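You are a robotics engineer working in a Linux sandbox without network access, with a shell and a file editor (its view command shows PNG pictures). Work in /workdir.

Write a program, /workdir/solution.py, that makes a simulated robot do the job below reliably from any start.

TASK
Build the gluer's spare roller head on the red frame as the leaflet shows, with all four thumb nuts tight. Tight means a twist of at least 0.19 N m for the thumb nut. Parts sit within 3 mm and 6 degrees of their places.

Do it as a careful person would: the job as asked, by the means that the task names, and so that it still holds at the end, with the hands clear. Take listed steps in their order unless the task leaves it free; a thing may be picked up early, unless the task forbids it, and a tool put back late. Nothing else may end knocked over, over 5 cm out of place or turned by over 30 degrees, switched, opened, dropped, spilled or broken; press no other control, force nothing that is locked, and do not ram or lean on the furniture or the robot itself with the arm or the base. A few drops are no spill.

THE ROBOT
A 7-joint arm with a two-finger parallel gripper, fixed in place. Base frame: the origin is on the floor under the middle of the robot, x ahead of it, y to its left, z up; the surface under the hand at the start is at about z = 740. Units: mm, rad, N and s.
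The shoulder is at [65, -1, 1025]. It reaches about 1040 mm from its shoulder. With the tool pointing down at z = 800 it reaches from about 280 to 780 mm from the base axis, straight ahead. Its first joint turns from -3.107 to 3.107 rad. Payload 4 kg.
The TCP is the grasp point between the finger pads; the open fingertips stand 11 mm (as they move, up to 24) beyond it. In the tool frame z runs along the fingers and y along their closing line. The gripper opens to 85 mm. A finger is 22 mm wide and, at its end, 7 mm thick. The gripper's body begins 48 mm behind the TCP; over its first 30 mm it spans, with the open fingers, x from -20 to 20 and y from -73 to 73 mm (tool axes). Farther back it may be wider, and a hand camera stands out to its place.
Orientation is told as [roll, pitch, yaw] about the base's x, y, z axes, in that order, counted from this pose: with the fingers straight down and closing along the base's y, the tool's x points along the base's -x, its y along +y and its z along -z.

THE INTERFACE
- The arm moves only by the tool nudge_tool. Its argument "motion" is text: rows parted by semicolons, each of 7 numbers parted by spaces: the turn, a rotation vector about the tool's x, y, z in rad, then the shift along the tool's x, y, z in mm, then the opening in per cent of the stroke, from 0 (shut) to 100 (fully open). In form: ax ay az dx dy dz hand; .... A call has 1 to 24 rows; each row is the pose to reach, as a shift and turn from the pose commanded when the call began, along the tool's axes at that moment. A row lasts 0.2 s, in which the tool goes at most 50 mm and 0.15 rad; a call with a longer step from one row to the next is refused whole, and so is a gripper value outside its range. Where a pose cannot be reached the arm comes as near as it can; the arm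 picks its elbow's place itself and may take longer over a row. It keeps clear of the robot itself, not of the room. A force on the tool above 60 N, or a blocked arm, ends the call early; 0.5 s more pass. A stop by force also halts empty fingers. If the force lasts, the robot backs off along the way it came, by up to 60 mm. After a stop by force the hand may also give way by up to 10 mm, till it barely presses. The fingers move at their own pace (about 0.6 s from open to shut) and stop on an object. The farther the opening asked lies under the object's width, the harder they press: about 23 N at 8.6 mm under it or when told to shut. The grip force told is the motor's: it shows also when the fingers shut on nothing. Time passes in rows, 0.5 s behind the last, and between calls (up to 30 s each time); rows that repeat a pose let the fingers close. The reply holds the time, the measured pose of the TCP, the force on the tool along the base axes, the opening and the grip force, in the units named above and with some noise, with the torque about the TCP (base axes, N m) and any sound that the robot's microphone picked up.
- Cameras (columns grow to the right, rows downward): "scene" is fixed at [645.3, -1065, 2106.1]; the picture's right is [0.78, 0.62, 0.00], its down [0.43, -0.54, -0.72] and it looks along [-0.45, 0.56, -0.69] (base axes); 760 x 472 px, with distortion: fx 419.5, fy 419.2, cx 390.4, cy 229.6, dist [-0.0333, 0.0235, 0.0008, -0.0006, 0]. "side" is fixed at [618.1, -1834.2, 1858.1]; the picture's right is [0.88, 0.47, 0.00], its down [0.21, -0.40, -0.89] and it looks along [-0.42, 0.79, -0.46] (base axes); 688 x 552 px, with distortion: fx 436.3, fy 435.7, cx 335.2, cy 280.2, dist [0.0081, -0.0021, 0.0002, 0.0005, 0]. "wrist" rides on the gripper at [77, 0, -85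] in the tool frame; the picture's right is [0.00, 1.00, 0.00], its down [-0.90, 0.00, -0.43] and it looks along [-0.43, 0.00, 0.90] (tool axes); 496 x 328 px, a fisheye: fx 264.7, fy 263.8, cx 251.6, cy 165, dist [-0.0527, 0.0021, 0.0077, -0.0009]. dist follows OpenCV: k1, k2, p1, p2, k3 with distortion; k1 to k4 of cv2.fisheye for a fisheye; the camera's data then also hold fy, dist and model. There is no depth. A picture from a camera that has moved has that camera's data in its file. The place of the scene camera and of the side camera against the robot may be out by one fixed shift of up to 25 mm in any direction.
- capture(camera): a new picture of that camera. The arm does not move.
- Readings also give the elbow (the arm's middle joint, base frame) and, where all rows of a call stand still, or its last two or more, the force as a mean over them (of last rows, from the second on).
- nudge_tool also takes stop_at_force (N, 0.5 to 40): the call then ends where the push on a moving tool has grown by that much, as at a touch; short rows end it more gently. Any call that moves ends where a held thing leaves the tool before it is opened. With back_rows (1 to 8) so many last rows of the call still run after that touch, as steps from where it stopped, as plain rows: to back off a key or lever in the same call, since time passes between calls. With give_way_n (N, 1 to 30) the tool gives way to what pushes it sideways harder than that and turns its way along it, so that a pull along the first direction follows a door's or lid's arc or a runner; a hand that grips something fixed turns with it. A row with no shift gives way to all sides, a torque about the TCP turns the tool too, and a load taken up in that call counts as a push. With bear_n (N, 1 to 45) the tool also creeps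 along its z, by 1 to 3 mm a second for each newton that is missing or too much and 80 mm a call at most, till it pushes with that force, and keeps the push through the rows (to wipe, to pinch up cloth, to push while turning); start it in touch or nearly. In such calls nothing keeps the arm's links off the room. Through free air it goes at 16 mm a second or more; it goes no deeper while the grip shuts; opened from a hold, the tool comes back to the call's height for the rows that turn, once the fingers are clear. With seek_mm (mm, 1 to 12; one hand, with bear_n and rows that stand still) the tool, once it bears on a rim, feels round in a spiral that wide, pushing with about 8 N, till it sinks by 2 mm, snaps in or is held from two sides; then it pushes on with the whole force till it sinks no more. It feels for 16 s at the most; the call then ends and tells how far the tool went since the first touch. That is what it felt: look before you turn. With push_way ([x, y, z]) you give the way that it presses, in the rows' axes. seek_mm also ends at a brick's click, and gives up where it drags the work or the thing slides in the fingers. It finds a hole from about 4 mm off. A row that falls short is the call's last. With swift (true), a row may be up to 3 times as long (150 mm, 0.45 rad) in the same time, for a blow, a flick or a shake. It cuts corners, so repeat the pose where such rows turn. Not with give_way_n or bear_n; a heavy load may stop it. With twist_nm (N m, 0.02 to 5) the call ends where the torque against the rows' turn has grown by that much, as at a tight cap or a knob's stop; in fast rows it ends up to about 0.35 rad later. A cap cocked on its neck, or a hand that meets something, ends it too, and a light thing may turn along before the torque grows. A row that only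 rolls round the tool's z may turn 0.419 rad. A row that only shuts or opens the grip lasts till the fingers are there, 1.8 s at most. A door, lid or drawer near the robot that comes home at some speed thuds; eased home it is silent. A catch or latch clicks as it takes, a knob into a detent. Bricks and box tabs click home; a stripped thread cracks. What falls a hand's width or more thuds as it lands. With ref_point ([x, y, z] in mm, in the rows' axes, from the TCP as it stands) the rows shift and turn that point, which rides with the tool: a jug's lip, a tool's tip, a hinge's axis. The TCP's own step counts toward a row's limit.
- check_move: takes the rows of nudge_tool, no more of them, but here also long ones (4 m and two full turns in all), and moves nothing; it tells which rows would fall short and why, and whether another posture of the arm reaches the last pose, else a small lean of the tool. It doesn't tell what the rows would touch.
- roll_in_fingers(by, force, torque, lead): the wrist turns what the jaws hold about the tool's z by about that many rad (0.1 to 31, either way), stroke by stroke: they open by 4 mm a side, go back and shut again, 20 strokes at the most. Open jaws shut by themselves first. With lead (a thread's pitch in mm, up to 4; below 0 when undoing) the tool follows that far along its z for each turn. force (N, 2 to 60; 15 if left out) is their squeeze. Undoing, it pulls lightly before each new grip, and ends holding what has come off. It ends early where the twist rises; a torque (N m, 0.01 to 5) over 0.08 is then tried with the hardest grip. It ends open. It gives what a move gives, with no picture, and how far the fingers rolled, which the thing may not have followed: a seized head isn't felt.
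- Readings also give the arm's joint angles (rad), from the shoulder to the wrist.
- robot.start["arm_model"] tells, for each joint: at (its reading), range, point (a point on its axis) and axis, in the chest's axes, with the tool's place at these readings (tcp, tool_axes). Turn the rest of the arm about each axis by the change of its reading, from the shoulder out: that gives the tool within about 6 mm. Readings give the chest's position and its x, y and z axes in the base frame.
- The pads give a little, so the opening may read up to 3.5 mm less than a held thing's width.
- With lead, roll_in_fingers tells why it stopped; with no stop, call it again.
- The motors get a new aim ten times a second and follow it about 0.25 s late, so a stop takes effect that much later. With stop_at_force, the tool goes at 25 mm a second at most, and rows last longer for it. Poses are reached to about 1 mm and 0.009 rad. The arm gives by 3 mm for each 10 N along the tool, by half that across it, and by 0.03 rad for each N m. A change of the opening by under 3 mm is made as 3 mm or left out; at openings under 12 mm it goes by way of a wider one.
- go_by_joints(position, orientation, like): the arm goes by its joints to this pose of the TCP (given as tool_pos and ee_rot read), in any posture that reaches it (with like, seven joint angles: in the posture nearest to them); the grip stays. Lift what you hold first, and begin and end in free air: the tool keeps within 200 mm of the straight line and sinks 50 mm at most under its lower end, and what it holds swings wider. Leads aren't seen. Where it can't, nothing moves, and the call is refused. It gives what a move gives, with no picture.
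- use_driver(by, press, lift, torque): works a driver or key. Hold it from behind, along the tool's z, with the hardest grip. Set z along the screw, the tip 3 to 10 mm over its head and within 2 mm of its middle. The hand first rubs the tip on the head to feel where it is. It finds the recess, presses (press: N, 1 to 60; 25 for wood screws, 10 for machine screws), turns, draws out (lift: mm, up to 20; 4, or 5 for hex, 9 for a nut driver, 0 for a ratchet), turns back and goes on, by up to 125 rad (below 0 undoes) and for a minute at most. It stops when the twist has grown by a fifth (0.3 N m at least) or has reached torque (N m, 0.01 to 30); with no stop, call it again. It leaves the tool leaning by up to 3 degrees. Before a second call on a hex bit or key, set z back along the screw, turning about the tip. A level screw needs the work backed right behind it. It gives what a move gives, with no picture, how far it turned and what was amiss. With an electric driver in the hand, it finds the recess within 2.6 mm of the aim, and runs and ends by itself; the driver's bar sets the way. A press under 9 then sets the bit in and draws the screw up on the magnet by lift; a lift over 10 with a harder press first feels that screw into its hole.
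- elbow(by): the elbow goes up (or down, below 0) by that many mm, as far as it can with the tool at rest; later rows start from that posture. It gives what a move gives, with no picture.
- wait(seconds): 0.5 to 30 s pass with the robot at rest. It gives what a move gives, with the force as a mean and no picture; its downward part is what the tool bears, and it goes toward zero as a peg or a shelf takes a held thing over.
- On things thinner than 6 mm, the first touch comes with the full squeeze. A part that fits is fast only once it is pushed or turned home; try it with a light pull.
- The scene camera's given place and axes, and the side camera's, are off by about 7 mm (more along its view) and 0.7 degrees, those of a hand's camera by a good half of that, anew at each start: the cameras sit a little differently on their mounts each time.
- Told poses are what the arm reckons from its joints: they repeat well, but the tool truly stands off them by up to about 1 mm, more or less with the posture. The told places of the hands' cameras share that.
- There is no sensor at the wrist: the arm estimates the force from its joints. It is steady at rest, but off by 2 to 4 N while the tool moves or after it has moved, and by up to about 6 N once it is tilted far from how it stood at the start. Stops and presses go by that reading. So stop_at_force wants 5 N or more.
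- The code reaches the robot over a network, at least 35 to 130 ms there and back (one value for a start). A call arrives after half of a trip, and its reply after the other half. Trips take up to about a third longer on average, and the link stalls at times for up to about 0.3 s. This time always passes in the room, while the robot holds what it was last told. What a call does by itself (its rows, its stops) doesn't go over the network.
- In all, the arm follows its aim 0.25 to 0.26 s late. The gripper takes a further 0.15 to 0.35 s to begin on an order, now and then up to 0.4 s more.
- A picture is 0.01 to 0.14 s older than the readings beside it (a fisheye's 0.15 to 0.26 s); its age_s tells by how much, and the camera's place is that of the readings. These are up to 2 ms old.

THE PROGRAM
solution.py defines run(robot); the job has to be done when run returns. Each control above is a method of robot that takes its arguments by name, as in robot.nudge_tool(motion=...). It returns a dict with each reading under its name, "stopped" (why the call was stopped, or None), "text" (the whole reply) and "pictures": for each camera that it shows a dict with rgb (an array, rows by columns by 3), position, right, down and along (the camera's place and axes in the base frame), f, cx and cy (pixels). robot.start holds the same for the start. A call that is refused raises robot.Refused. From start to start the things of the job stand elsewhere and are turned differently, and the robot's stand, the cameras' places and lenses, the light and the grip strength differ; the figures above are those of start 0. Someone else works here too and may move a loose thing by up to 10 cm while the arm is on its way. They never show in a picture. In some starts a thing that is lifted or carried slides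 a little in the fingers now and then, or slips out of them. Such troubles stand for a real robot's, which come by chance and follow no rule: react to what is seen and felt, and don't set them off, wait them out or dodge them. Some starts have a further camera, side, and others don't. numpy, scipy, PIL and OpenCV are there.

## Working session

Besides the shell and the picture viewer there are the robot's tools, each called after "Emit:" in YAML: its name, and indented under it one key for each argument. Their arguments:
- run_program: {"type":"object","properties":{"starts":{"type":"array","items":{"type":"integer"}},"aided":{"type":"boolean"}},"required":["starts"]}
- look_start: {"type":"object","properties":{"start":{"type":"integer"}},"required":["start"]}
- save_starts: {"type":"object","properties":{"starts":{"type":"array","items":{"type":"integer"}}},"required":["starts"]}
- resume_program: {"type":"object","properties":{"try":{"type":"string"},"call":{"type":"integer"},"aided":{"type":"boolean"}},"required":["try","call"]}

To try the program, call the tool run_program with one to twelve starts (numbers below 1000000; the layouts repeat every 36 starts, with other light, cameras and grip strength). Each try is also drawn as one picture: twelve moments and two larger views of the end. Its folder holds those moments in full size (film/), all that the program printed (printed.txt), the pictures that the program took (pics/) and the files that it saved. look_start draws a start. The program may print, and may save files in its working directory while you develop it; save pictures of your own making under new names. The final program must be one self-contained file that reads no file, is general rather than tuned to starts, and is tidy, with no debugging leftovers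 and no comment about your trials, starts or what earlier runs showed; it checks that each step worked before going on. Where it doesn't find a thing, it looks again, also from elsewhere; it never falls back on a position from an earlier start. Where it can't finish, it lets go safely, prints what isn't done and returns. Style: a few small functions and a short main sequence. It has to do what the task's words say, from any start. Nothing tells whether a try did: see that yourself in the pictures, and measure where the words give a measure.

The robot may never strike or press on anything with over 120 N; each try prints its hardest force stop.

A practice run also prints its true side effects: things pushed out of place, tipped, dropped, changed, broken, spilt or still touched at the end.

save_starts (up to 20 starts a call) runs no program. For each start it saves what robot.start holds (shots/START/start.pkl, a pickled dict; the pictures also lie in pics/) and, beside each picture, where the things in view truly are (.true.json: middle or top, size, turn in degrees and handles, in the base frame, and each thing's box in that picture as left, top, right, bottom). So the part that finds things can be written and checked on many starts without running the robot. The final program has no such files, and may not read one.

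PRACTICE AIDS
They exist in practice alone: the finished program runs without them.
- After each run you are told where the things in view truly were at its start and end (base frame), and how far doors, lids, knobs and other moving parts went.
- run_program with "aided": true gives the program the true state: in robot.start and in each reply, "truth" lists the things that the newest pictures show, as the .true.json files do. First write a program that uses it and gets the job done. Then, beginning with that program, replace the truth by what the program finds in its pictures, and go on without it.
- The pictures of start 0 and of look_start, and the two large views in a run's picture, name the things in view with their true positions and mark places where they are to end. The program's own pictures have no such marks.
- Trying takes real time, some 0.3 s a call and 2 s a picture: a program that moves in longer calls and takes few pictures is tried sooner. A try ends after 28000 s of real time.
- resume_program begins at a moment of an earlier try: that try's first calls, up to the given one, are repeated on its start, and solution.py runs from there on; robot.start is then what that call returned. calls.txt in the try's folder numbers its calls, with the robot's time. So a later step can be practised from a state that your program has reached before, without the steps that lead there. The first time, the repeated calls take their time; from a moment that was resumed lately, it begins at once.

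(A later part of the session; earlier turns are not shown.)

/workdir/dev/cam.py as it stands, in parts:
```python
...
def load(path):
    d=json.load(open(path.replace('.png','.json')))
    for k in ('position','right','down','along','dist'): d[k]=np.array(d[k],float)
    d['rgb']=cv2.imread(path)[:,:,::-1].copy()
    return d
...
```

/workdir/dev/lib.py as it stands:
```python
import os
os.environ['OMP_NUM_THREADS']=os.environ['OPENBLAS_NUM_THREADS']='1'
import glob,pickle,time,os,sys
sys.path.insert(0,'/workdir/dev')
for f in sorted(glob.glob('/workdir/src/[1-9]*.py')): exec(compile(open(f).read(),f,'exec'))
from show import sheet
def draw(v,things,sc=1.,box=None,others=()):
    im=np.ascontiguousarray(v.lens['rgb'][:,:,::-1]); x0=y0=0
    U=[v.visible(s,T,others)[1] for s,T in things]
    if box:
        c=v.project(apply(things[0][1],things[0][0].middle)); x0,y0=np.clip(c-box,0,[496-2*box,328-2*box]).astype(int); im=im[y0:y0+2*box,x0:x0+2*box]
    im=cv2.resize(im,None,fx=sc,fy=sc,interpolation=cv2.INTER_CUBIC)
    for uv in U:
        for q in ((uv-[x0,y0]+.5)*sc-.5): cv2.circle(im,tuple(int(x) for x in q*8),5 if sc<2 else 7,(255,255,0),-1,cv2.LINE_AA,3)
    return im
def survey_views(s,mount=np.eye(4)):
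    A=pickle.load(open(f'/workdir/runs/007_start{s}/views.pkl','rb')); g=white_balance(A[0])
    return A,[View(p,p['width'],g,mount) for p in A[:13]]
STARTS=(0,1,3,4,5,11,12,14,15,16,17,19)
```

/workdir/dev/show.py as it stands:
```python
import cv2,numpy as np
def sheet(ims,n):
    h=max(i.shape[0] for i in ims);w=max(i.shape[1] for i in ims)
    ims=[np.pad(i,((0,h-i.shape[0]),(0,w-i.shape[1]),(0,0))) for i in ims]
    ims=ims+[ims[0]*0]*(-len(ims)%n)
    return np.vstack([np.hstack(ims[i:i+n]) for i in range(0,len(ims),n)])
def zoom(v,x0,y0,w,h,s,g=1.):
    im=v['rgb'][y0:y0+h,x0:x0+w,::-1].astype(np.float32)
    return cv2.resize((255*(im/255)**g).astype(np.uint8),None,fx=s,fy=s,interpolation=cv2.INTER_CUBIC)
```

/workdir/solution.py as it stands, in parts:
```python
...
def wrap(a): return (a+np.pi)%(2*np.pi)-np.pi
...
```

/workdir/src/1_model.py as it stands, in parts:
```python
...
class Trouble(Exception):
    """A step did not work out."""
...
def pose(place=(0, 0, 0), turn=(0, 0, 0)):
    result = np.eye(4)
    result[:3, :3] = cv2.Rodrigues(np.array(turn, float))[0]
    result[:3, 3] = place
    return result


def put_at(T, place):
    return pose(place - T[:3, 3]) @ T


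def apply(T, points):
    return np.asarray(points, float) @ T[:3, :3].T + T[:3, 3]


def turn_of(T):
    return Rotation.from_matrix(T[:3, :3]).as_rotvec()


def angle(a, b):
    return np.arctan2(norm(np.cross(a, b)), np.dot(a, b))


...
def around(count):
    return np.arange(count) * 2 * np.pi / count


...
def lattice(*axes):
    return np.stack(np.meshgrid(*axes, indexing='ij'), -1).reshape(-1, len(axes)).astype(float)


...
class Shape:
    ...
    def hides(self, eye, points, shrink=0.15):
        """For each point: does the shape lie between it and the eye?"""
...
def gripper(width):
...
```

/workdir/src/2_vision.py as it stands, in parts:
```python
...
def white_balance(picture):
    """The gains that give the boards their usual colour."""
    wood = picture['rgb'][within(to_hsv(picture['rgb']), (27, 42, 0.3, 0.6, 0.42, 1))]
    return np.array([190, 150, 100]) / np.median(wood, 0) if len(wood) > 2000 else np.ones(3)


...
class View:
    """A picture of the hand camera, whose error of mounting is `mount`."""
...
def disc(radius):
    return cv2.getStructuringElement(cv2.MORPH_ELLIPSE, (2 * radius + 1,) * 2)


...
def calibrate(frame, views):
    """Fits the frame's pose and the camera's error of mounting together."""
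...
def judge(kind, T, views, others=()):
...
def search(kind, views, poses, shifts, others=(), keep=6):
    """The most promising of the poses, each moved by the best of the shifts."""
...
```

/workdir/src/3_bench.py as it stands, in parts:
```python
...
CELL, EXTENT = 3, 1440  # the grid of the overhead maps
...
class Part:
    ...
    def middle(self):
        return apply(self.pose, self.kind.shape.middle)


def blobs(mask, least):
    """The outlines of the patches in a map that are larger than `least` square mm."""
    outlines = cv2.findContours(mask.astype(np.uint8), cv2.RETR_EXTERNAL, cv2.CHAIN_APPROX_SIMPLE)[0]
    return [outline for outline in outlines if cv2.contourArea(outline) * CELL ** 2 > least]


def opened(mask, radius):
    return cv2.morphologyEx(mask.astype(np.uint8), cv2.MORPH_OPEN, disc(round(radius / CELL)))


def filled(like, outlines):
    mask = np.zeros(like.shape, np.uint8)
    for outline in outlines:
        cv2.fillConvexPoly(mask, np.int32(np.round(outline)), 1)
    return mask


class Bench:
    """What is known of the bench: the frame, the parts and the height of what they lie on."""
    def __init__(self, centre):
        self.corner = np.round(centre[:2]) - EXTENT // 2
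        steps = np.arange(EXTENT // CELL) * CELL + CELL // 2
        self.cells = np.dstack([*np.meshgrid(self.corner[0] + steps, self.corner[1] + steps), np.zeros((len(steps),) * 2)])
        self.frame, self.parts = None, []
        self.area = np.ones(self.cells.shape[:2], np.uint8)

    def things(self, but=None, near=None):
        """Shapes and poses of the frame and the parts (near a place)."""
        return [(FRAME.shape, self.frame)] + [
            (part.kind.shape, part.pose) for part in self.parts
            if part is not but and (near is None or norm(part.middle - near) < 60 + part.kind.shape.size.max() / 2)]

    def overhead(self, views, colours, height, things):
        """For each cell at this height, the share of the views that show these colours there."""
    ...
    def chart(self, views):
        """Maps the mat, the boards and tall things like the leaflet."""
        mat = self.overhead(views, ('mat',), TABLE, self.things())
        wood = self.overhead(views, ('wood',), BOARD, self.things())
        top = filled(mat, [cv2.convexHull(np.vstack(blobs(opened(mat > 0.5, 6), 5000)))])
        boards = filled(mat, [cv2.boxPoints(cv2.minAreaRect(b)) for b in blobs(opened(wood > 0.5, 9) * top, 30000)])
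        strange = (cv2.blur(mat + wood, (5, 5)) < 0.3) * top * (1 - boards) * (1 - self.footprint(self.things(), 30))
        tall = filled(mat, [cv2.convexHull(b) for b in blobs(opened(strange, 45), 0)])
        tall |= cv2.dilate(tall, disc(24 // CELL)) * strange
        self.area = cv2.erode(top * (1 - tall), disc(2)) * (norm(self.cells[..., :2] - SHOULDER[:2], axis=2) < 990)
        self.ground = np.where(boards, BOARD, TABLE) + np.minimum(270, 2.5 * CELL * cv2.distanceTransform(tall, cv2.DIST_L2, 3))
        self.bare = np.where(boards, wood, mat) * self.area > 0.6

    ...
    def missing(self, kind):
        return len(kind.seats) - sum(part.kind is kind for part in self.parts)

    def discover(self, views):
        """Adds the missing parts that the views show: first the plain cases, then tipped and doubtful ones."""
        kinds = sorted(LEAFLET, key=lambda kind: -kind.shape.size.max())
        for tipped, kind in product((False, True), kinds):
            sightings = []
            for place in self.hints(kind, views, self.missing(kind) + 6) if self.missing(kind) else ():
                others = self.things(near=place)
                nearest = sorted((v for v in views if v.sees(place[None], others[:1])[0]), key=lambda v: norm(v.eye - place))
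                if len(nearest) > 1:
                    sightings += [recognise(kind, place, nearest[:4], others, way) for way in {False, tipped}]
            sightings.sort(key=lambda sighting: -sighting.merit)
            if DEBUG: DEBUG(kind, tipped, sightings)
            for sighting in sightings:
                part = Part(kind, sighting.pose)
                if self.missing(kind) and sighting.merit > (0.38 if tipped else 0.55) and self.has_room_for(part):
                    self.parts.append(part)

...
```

```bash
cd /workdir && cat > src/4_arm.py <<'E'


# ---------------------------------------------------------------- the arm

UPPER_ARM, FOREARM, HAND = 420.8, 314.4, 309.5
LONGEST, SHORTEST = 729, 255  # from the shoulder to the wrist
DOWN = pose(turn=Y * np.pi)
OPEN = 85


def posture(tools):
    """For tool poses, with the elbow up: the wrist's distance from the shoulder, its bend and its roll."""
    across, along = tools[..., :3, 1], tools[..., :3, 2]
    wrist = tools[..., :3, 3] - HAND * along - SHOULDER
    length, level = norm(wrist, axis=-1), norm(wrist[..., :2], axis=-1)
    corner = np.arccos(((length ** 2 + FOREARM ** 2 - UPPER_ARM ** 2) / (2 * length * FOREARM)).clip(-1, 1))
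    pitch = (np.arctan2(wrist[..., 2], level) - corner)[..., None]
    outward = wrist * (1, 1, 0) / level[..., None]
    hinge = np.cross(np.cos(pitch) * outward + np.sin(pitch) * Z, along)
    bend = (hinge * np.cross(Z, outward)).sum(-1)
    return length, bend, np.arctan2((np.cross(hinge, across) * along).sum(-1), -(hinge * across).sum(-1))


def strain(tools):
    """How awkward tool poses are for the arm: infinite where it cannot take them."""
    length, bend, roll = posture(tools)
    lean = np.arccos((-tools[..., 2, 2]).clip(-1, 1))
    possible = (length < LONGEST) & (length > SHORTEST) & (bend > 0.06) & (abs(roll) < 2.92) & (lean < 1.25)
    return np.where(possible, lean ** 2 + 0.03 * abs(roll) + (length - 705).clip(0) / 100 + (0.3 - bend).clip(0), np.inf)


def bearings(tool):
    """A tool pose as the wrist's azimuth and radius, the TCP's height, two leans and a twist."""
    wrist = tool[:3, 3] - HAND * tool[:3, 2] - SHOULDER
    azimuth = np.arctan2(wrist[1], wrist[0])
    tool = pose(turn=-Z * azimuth) @ tool
    axis = np.cross(-Z, tool[:3, 2])
    lean = axis / (norm(axis) + 1e-12) * angle(-Z, tool[:3, 2])
    level, roll = pose(turn=-lean) @ tool, posture(pose(turn=Z * azimuth) @ tool)[2]
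    twist = roll + wrap(np.arctan2(level[1, 0], level[0, 0]) - roll)
    return np.array([azimuth, norm(wrist[:2]), tool[2, 3], *lean[:2], twist])


def orientation(azimuth, lean, twist):
    return pose(turn=Z * azimuth) @ pose(turn=(*lean, 0)) @ pose(turn=Z * (twist + np.pi)) @ DOWN


def tool_at(azimuth, radius, height, *turns):
    """The tool pose for such bearings, drawn in as far as the arm's reach requires."""
    tool = orientation(azimuth, turns[:2], turns[2])
    rise = height - HAND * tool[2, 2] - SHOULDER[2]
    radius = min(radius, np.sqrt((LONGEST + 1) ** 2 - rise ** 2))
    return put_at(tool, SHOULDER + (radius * np.cos(azimuth), radius * np.sin(azimuth), rise) + HAND * tool[:3, 2])


def between(a, b, share):
    step = inv(a) @ b
    return a @ pose(step[:3, 3] * share, turn_of(step) * share)


def paced(way, speed):
    """Poses one row apart along way(0..1), starting and ending gently."""
    steps = [inv(way(t)) @ way(t + 0.1) for t in np.arange(10) / 10]
    rows = 10 * max(max(norm(step[:3, 3]) / speed, norm(turn_of(step)) / 0.13) for step in steps)
    ramp = np.minimum(np.arange(1, np.ceil(rows) + 4), 3)
    pace = np.minimum(ramp, ramp[::-1]) if rows > 1 else np.ones(1)
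    return [way(t) for t in np.cumsum(pace) / pace.sum()]


class Arm:
    def __init__(self, robot):
        self.robot, self.opening = robot, OPEN
        self.mount, self.gains = np.eye(4), None
        self.read(robot.start)

    def read(self, reply):
        self.reply, self.width = reply, min(max(reply['gripper_width'], 0), OPEN)
        self.tool = pose(reply['tool_pos'], Rotation.from_euler('xyz', reply['ee_rot']).as_rotvec()) @ DOWN
        return reply

    def follow(self, tools, **options):
        """Runs through the poses; tells whether it did so without being stopped."""
        for first in range(0, len(tools), 24):
            steps = inv(self.tool) @ np.array(tools[first:first + 24])
            rows = (np.r_[turn_of(step), step[:3, 3], self.opening / OPEN * 100] for step in steps)
            motion = '; '.join(' '.join(f'{value:.4f}' for value in row) for row in rows)
            if self.read(self.robot.nudge_tool(motion=motion, **options))['stopped']:
                return False
        return True

    def glide(self, goal, speed=20, **options):
        """Goes straight to a pose, at `speed` mm a row."""
        start = self.tool
        return self.follow(paced(lambda share: between(start, goal, share), speed), **options)

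    def settle(self, goal, tolerance=0.25):
        for _ in range(4):
            miss = inv(self.tool) @ goal
            if norm(miss[:3, 3]) < tolerance and norm(turn_of(miss)) < tolerance / 60:
                break
            self.glide(goal)

    def grip(self, opening):
        self.opening = min(opening, OPEN)
        self.follow([self.tool] * 4)

    def travel(self, goal, relief, load=np.zeros((0, 3))):
        """Goes up, across and down to a pose, clear of the relief; `load` is what it carries."""
        body = np.vstack([gripper(round(self.width)).skin[::5], gripper(round(self.opening)).skin[::5], load])
        for _ in range(3):
            a, b = bearings(self.tool), bearings(goal)
            b[0] = a[0] + wrap(b[0] - a[0])
            up, over = a.copy(), b.copy()
            for _ in range(2):
                level = max(step[2] + 20 - relief.gap(apply(tool_at(*step), body)) for step in np.linspace(up, over, 30))
                up[2], over[2] = max(up[2], level), max(over[2], level)
            legs = [(p, q) for p, q in ((a, up), (up, over), (over, b)) if abs(q - p).max() > 1e-3]
            tools = [tool for p, q in legs for tool in paced(lambda share: tool_at(*(p + share * (q - p))), 40)]
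            if self.follow(tools + [goal]) and norm((self.tool - goal)[:3, 3]) < 15:
                return self.settle(goal, 1.5)
            if DEBUG: DEBUG('travel', self.reply['text'])
        raise Trouble('the arm did not get where it should')

    def photograph(self):
        picture = self.robot.capture(camera='wrist')['pictures']['wrist']
        if self.gains is None:
            self.gains = white_balance(picture)
        return View(picture, self.width, self.gains, self.mount)


class Relief:
    """The height of the bench and the things on it, each grown sideways by a margin."""

    def __init__(self, bench, margin, but=None):
        self.corner = bench.corner
        heights = cv2.resize(np.float32(bench.ground), (EXTENT, EXTENT), interpolation=cv2.INTER_NEAREST)
        for shape, T in bench.things(but):
            skin = apply(T, shape.skin)
            np.maximum.at(heights, self.cells(skin), np.float32(skin[:, 2]))
        self.heights = cv2.dilate(heights, disc(margin) if margin < 6 else np.ones((2 * margin,) * 2, np.uint8))

    def cells(self, points):
        return tuple((points[:, 1::-1] - self.corner[::-1]).astype(int).clip(0, EXTENT - 1).T)

    def gap(self, points):
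        """How far the points stay above it."""
        return (points[:, 2] - self.heights[self.cells(points)]).min()
E
cat > src/5_look.py <<'E'


# ---------------------------------------------------------------- looking

def vantages(bench, target, distance, slant, count, but=None, taken=()):
    """Tool poses from which the camera sees a point from different sides, about `slant` off the vertical."""
    relief, others = Relief(bench, 15), bench.things(but, target)
    azimuth = np.arctan2(*(target - SHOULDER)[1::-1])
    leans = [(0, 0)] + [(r * np.cos(a), r * np.sin(a)) for r in (0.22, 0.45, 0.7, 0.95) for a in around(8)]
    sight = apply(CAMERA, (0, -0.1, 1)) - CAMERA[:3, 3]
    options = list(product(leans, np.linspace(-2.6, 2.6, 9), (1, 1.25, 1.6)))
    tools = np.array([pose(target) @ orientation(azimuth, lean, twist) @ pose(-CAMERA[:3, 3] - sight * distance * more)
                      for lean, twist, more in options])
    lines = tools[:, :3, :3] @ sight / norm(sight)
    costs = 0.4 * strain(tools) + abs(np.arccos(-lines[:, 2]) - slant) + [more for _, _, more in options]
    costs[posture(tools)[0] > LONGEST - 8] = np.inf
    chosen, used = [], [(target - view.eye) / norm(target - view.eye) for view in taken]
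    while len(chosen) < count:
        apart = np.arccos((lines @ np.reshape(used, (-1, 3)).T).clip(-1, 1)).min(1, initial=0.75)
        best = np.argmin(costs - 1.6 * apart)
        if costs[best] == np.inf:
            break
        costs[best], eye = np.inf, apply(tools[best], CAMERA[:3, 3])
        spot = target + lattice((-8, 8), (-8, 8), (4,))
        if (relief.gap(apply(tools[best], gripper(OPEN).skin)) > 12
                and not any(shape.hides(apply(inv(T), eye), apply(inv(T), spot)).sum() > 1 for shape, T in others)):
            chosen.append(tools[best])
            used.append(lines[best])
    return chosen


def look_at(arm, bench, target, distance, slant, count, but=None, taken=()):
    tools, views, relief = vantages(bench, target, distance, slant, count, but, taken), [], Relief(bench, 25)
    arm.opening = OPEN
    while tools:
        nearest = np.argmin([abs(bearings(tool)[5] - bearings(arm.tool)[5]) for tool in tools])
        arm.travel(tools.pop(nearest), relief)
        arm.follow([arm.tool])
        views.append(arm.photograph())
    return views


def overview(arm, azimuth):
    """A picture from high over the bench."""
    bench = Bench(arm.tool[:3, 3])
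    bench.ground += 230
    arm.travel(tool_at(azimuth, 330, 1075, 0, -0.45, 0), Relief(bench, 1))
    arm.follow([arm.tool])
    return arm.photograph()


def spot_frame(bench, views):
    """The frame's pose where the views show the most red, or None."""
    red = cv2.GaussianBlur(bench.overhead(views, FRAME.colours, TABLE + 15, ()), (0, 0), 45 / CELL)
    if red.max() < 0.5:
        return None
    place = bench.cells.reshape(-1, 3)[red.argmax()] + Z * TABLE
    span = np.arange(-14, 15) * 3
    poses = search(FRAME, views, [pose(place, Z * yaw) for yaw in around(72)], lattice(span, span, (0,)), keep=4)
    fits = [fit(FRAME.shape, T, views, UPRIGHT, reaches=(6, 5, 4, 3)) for T in poses]
    best = max((judge(FRAME, T, views) for T in fits), key=lambda sighting: sighting.worth)
    return pose((*best.pose[:2, 3], TABLE), Z * turn_of(best.pose)[2]) if best.fill > 0.7 else None


def survey(arm):
    """Finds the frame, calibrates the camera on it, charts the bench and finds the parts."""
    start = bearings(arm.tool)[0]
    for azimuth in sorted((0.5, -0.5, 1.5, -1.5, 2.4, -2.4), key=lambda a: abs(a - 0.4 * start)):
        views = [overview(arm, azimuth)]
        frame = spot_frame(Bench(views[0].eye), views)
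        if frame is not None:
            break
    else:
        raise Trouble('the red frame is not to be seen')
    bench = Bench(frame[:3, 3])
    bench.frame = frame
    azimuth = np.arctan2(*(frame[:3, 3] - SHOULDER)[1::-1])
    views += [overview(arm, azimuth + side) for side in (0.6, -0.6)]
    bench.chart(views)
    close = look_at(arm, bench, frame[:3, 3] + Z * 60, 260, 0.3, 4)
    bench.frame, arm.mount = calibrate(frame, views + close)
    bench.frame = max((judge(FRAME, bench.frame @ pose(turn=Z * half), close) for half in (0, np.pi)),
                      key=lambda sighting: sighting.worth).pose
    views += close
    for corners in sorted(bench.boards, key=lambda corners: norm(corners.mean(0) - arm.tool[:3, 3])):
        for corner in corners:
            views += look_at(arm, bench, 0.7 * corner + 0.3 * corners.mean(0), 290, 0.1, 1)
    bench.frame, arm.mount = calibrate(bench.frame, views)
    bench.chart(views)
    bench.discover(views)
    return bench
E
python - <<'E'
s=open('/workdir/src/3_bench.py').read()
s=s.replace("""        self.area = np.ones(self.cells.shape[:2], np.uint8)
""","""        self.area = np.ones(self.cells.shape[:2], np.uint8)  # where parts can lie
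        self.ground = self.area * TABLE
        self.bare, self.boards = self.area < 0, []
""")
s=s.replace("return [(FRAME.shape, self.frame)] + [","return [(FRAME.shape, self.frame)] * (self.frame is not None) + [")
s=s.replace("""        mat = self.overhead(views, ('mat',)""","""        self.area[:] = 1
        mat = self.overhead(views, ('mat',)""")
s=s.replace("""        boards = filled(mat, [cv2.boxPoints(cv2.minAreaRect(b)) for b in blobs(opened(wood > 0.5, 9) * top, 30000)])
""","""        outlines = [cv2.boxPoints(cv2.minAreaRect(b)) for b in blobs(opened(wood > 0.5, 9) * top, 30000)]
        boards = filled(mat, outlines)
        self.boards = [np.c_[(outline + 0.5) * CELL + self.corner, np.full(4, BOARD)] for outline in outlines]
""")
s=s.replace("DEBUG(kind, tipped, sightings)","DEBUG('discover', kind, tipped, sightings)")
open('/workdir/src/3_bench.py','w').write(s)
E
cat > dev/harness.py <<'E'


# ======== development harness
import pickle as _pk, time as _tm
_LOG = dict(pics=[], notes=[])
_photo = Arm.photograph
def _photograph(self):
    v = _photo(self)
    p = {k: v.lens[k] for k in v.lens if k not in ('rgb',)}
    p['png'] = cv2.imencode('.png', v.lens['rgb'])[1]; p['width'] = self.width; p['time'] = self.reply['time']
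    p['tool'] = self.tool.copy(); v.index = len(_LOG['pics']); _LOG['pics'].append(p); _LOG['mount'] = self.mount; _LOG['gains'] = self.gains
    return v
Arm.photograph = _photograph
def note(*a):
    _LOG['notes'].append((len(_LOG['pics']),) + a)
def say(*a):
    with open('log.txt', 'a') as f: print('p%d' % len(_LOG['pics']), *a, file=f)
def DEBUG(tag, *a):
    if tag == 'discover': return
    say(tag, *[np.round(x, 2) if isinstance(x, (float, np.ndarray)) else x for x in a])
def save():
    _pk.dump(_LOG, open('log.pkl', 'wb'))
def state(bench):
    return bench.frame.copy(), [(p.kind.name, p.pose.copy(), p.seat) for p in bench.parts]
np.set_printoptions(suppress=True, linewidth=200)
E
cat > dev/build.sh <<'E'
#!/bin/bash
cd /workdir; cat src/[1-9]*.py dev/harness.py dev/$1.py > solution.py; python -m py_compile solution.py
E
chmod +x dev/build.sh
cat > dev/x1.py <<'E'
def run(robot):
    try:
        arm=Arm(robot); _LOG['truth']=robot.start.get('truth')
        t0=_tm.process_time(); bench=survey(arm); note('state',state(bench))
        print('t',arm.reply['time'],'cpu',round(_tm.process_time()-t0),'missing',[k.name for k in LEAFLET if bench.missing(k)])
        for p in sorted(bench.parts,key=lambda p:np.arctan2(p.middle[1],p.middle[0])):
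            V=look_at(arm,bench,p.middle,230 if p.kind.large else 175,.5,3,p)
            note('close',p.kind.name,p.pose,[v.index for v in V])
        print('t',arm.reply['time'])
    finally: save()
E
dev/build.sh x1
```

```text
(no output)
```

Emit:
run_program:
  starts: [19]
  aided: true

```text
start 19: the program ran to its end; ended at 391 s after 228 calls; force stops 0; side effects: none; picture: runs/008_start19/film.png
truly, at the start (base frame, mm): roller frame middle [451.0, 427.0, 823.0], turned -46.0 degrees; glue trough middle [808.0, 354.0, 753.0], turned 94.0 degrees; short bearing block middle [311.0, 469.0, 750.0], turned 124.0 degrees; tall bearing block middle [141.0, 514.0, 773.0], turned 122.0 degrees; keeper block middle [122.0, 652.0, 759.0], turned 70.0 degrees; green buffer middle [235.0, 552.0, 758.0], turned -66.0 degrees; bridge bar middle [74.0, 590.0, 763.0], turned 45.0 degrees; short bearing block middle [540.0, 221.0, 760.0], turned -45.0 degrees; tall bearing block middle [612.0, 45.0, 773.0], turned -76.0 degrees; keeper block middle [667.0, 94.0, 759.0], turned -45.0 degrees; green buffer middle [579.0, 199.0, 758.0], turned 58.0 degrees; bridge bar middle [491.0, 173.0, 763.0], turned 45.0 degrees; ribbed glue roller middle [245.0, 634.0, 775.0], turned -45.0 degrees; chrome roller middle [663.0, 217.0, 775.0], turned -45.0 degrees; brass feed plate middle [402.0, 731.0, 752.0], turned 102.0 degrees; stripper comb middle [673.0, 334.0, 765.0], turned -45.0 degrees
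truly, at the end (base frame, mm): roller frame middle [451.0, 427.0, 823.0], turned -46.0 degrees; glue trough middle [808.0, 354.0, 753.0], turned 94.0 degrees; short bearing block middle [311.0, 469.0, 750.0], turned 124.0 degrees; tall bearing block middle [141.0, 514.0, 773.0], turned 122.0 degrees; keeper block middle [122.0, 652.0, 759.0], turned 70.0 degrees; green buffer middle [235.0, 552.0, 758.0], turned -66.0 degrees; bridge bar middle [74.0, 590.0, 763.0], turned 45.0 degrees; short bearing block middle [540.0, 221.0, 760.0], turned -45.0 degrees; tall bearing block middle [612.0, 45.0, 773.0], turned -76.0 degrees; keeper block middle [667.0, 94.0, 759.0], turned -45.0 degrees; green buffer middle [579.0, 199.0, 758.0], turned 58.0 degrees; bridge bar middle [491.0, 173.0, 763.0], turned 45.0 degrees; ribbed glue roller middle [245.0, 634.0, 775.0], turned -45.0 degrees; chrome roller middle [663.0, 217.0, 775.0], turned -45.0 degrees; brass feed plate middle [402.0, 731.0, 752.0], turned 102.0 degrees; stripper comb middle [673.0, 334.0, 765.0], turned -45.0 degrees
t 76.3 cpu 49 missing []
t 391.2
```

```bash
cd /workdir; cat runs/008_start19/log.txt | cut -c1-300 | head; ls runs/008_start19; head -30 runs/008_start19/calls.txt | cut -c1-200; cat >> dev/lib.py <<'E'
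KINDS={k.name:k for k in LEAFLET}
class Log:
    def __init__(s,run):
        s.d=pickle.load(open(glob.glob(f'/workdir/runs/{run}/log.pkl')[0],'rb')); s.notes=s.d['notes']; s.c={}
    def view(s,i):
        if i not in s.c:
            p=dict(s.d['pics'][i]); p['rgb']=cv2.imdecode(p['png'],1); s.c[i]=View(p,p['width'],s.d['gains'],s.d['mount']); s.c[i].index=i
        return s.c[i]
    def bench(s,st):
        B=Bench(st[0][:3,3]); B.frame=st[0]; B.parts=[Part(KINDS[n],T,seat) for n,T,seat in st[1]]; return B
E
cat > dev/t6.py <<'E'
from lib import *
L=Log(sys.argv[1]); st=[n for n in L.notes if n[1]=='state'][0]; B=L.bench(st[2])
cv2.imwrite('pics/a.png',sheet([draw(L.view(i),[(s,T) for s,T in B.things()[1:]],.75) for i in range(st[0])],4))
S=[]
for n in L.notes:
    if n[1]=='close': S+=[cv2.resize(draw(L.view(i),[(KINDS[n[2]].shape,n[3])],1.,120 if KINDS[n[2]].large else 55),(165,165),interpolation=cv2.INTER_CUBIC) for i in n[4]]
cv2.imwrite('pics/b.png',sheet(S,9))
E
python dev/t6.py 008_start19
```

```text
calls.txt
film
film.png
log.pkl
pics
printed.txt
solution.py
1 5.5 s nudge_tool
2 6.3 s nudge_tool
3 7.1 s nudge_tool
4 7.2 s capture
5 11.4 s nudge_tool
6 12.2 s nudge_tool
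7 12.4 s capture
8 16.6 s nudge_tool
9 17.4 s nudge_tool
10 18.3 s nudge_tool
11 18.5 s capture
12 22.0 s nudge_tool
13 22.8 s nudge_tool
14 23.6 s nudge_tool
15 23.7 s capture
16 27.4 s nudge_tool
17 28.2 s nudge_tool
18 28.3 s capture
19 33.8 s nudge_tool
20 35.6 s nudge_tool
21 36.4 s nudge_tool
22 36.5 s capture
23 39.2 s nudge_tool
24 40.0 s nudge_tool
25 40.1 s capture
26 44.9 s nudge_tool
27 45.7 s nudge_tool
28 46.5 s nudge_tool
29 46.6 s capture
30 49.4 s nudge_toolcat: runs/008_start19/log.txt: No such file or directory
```

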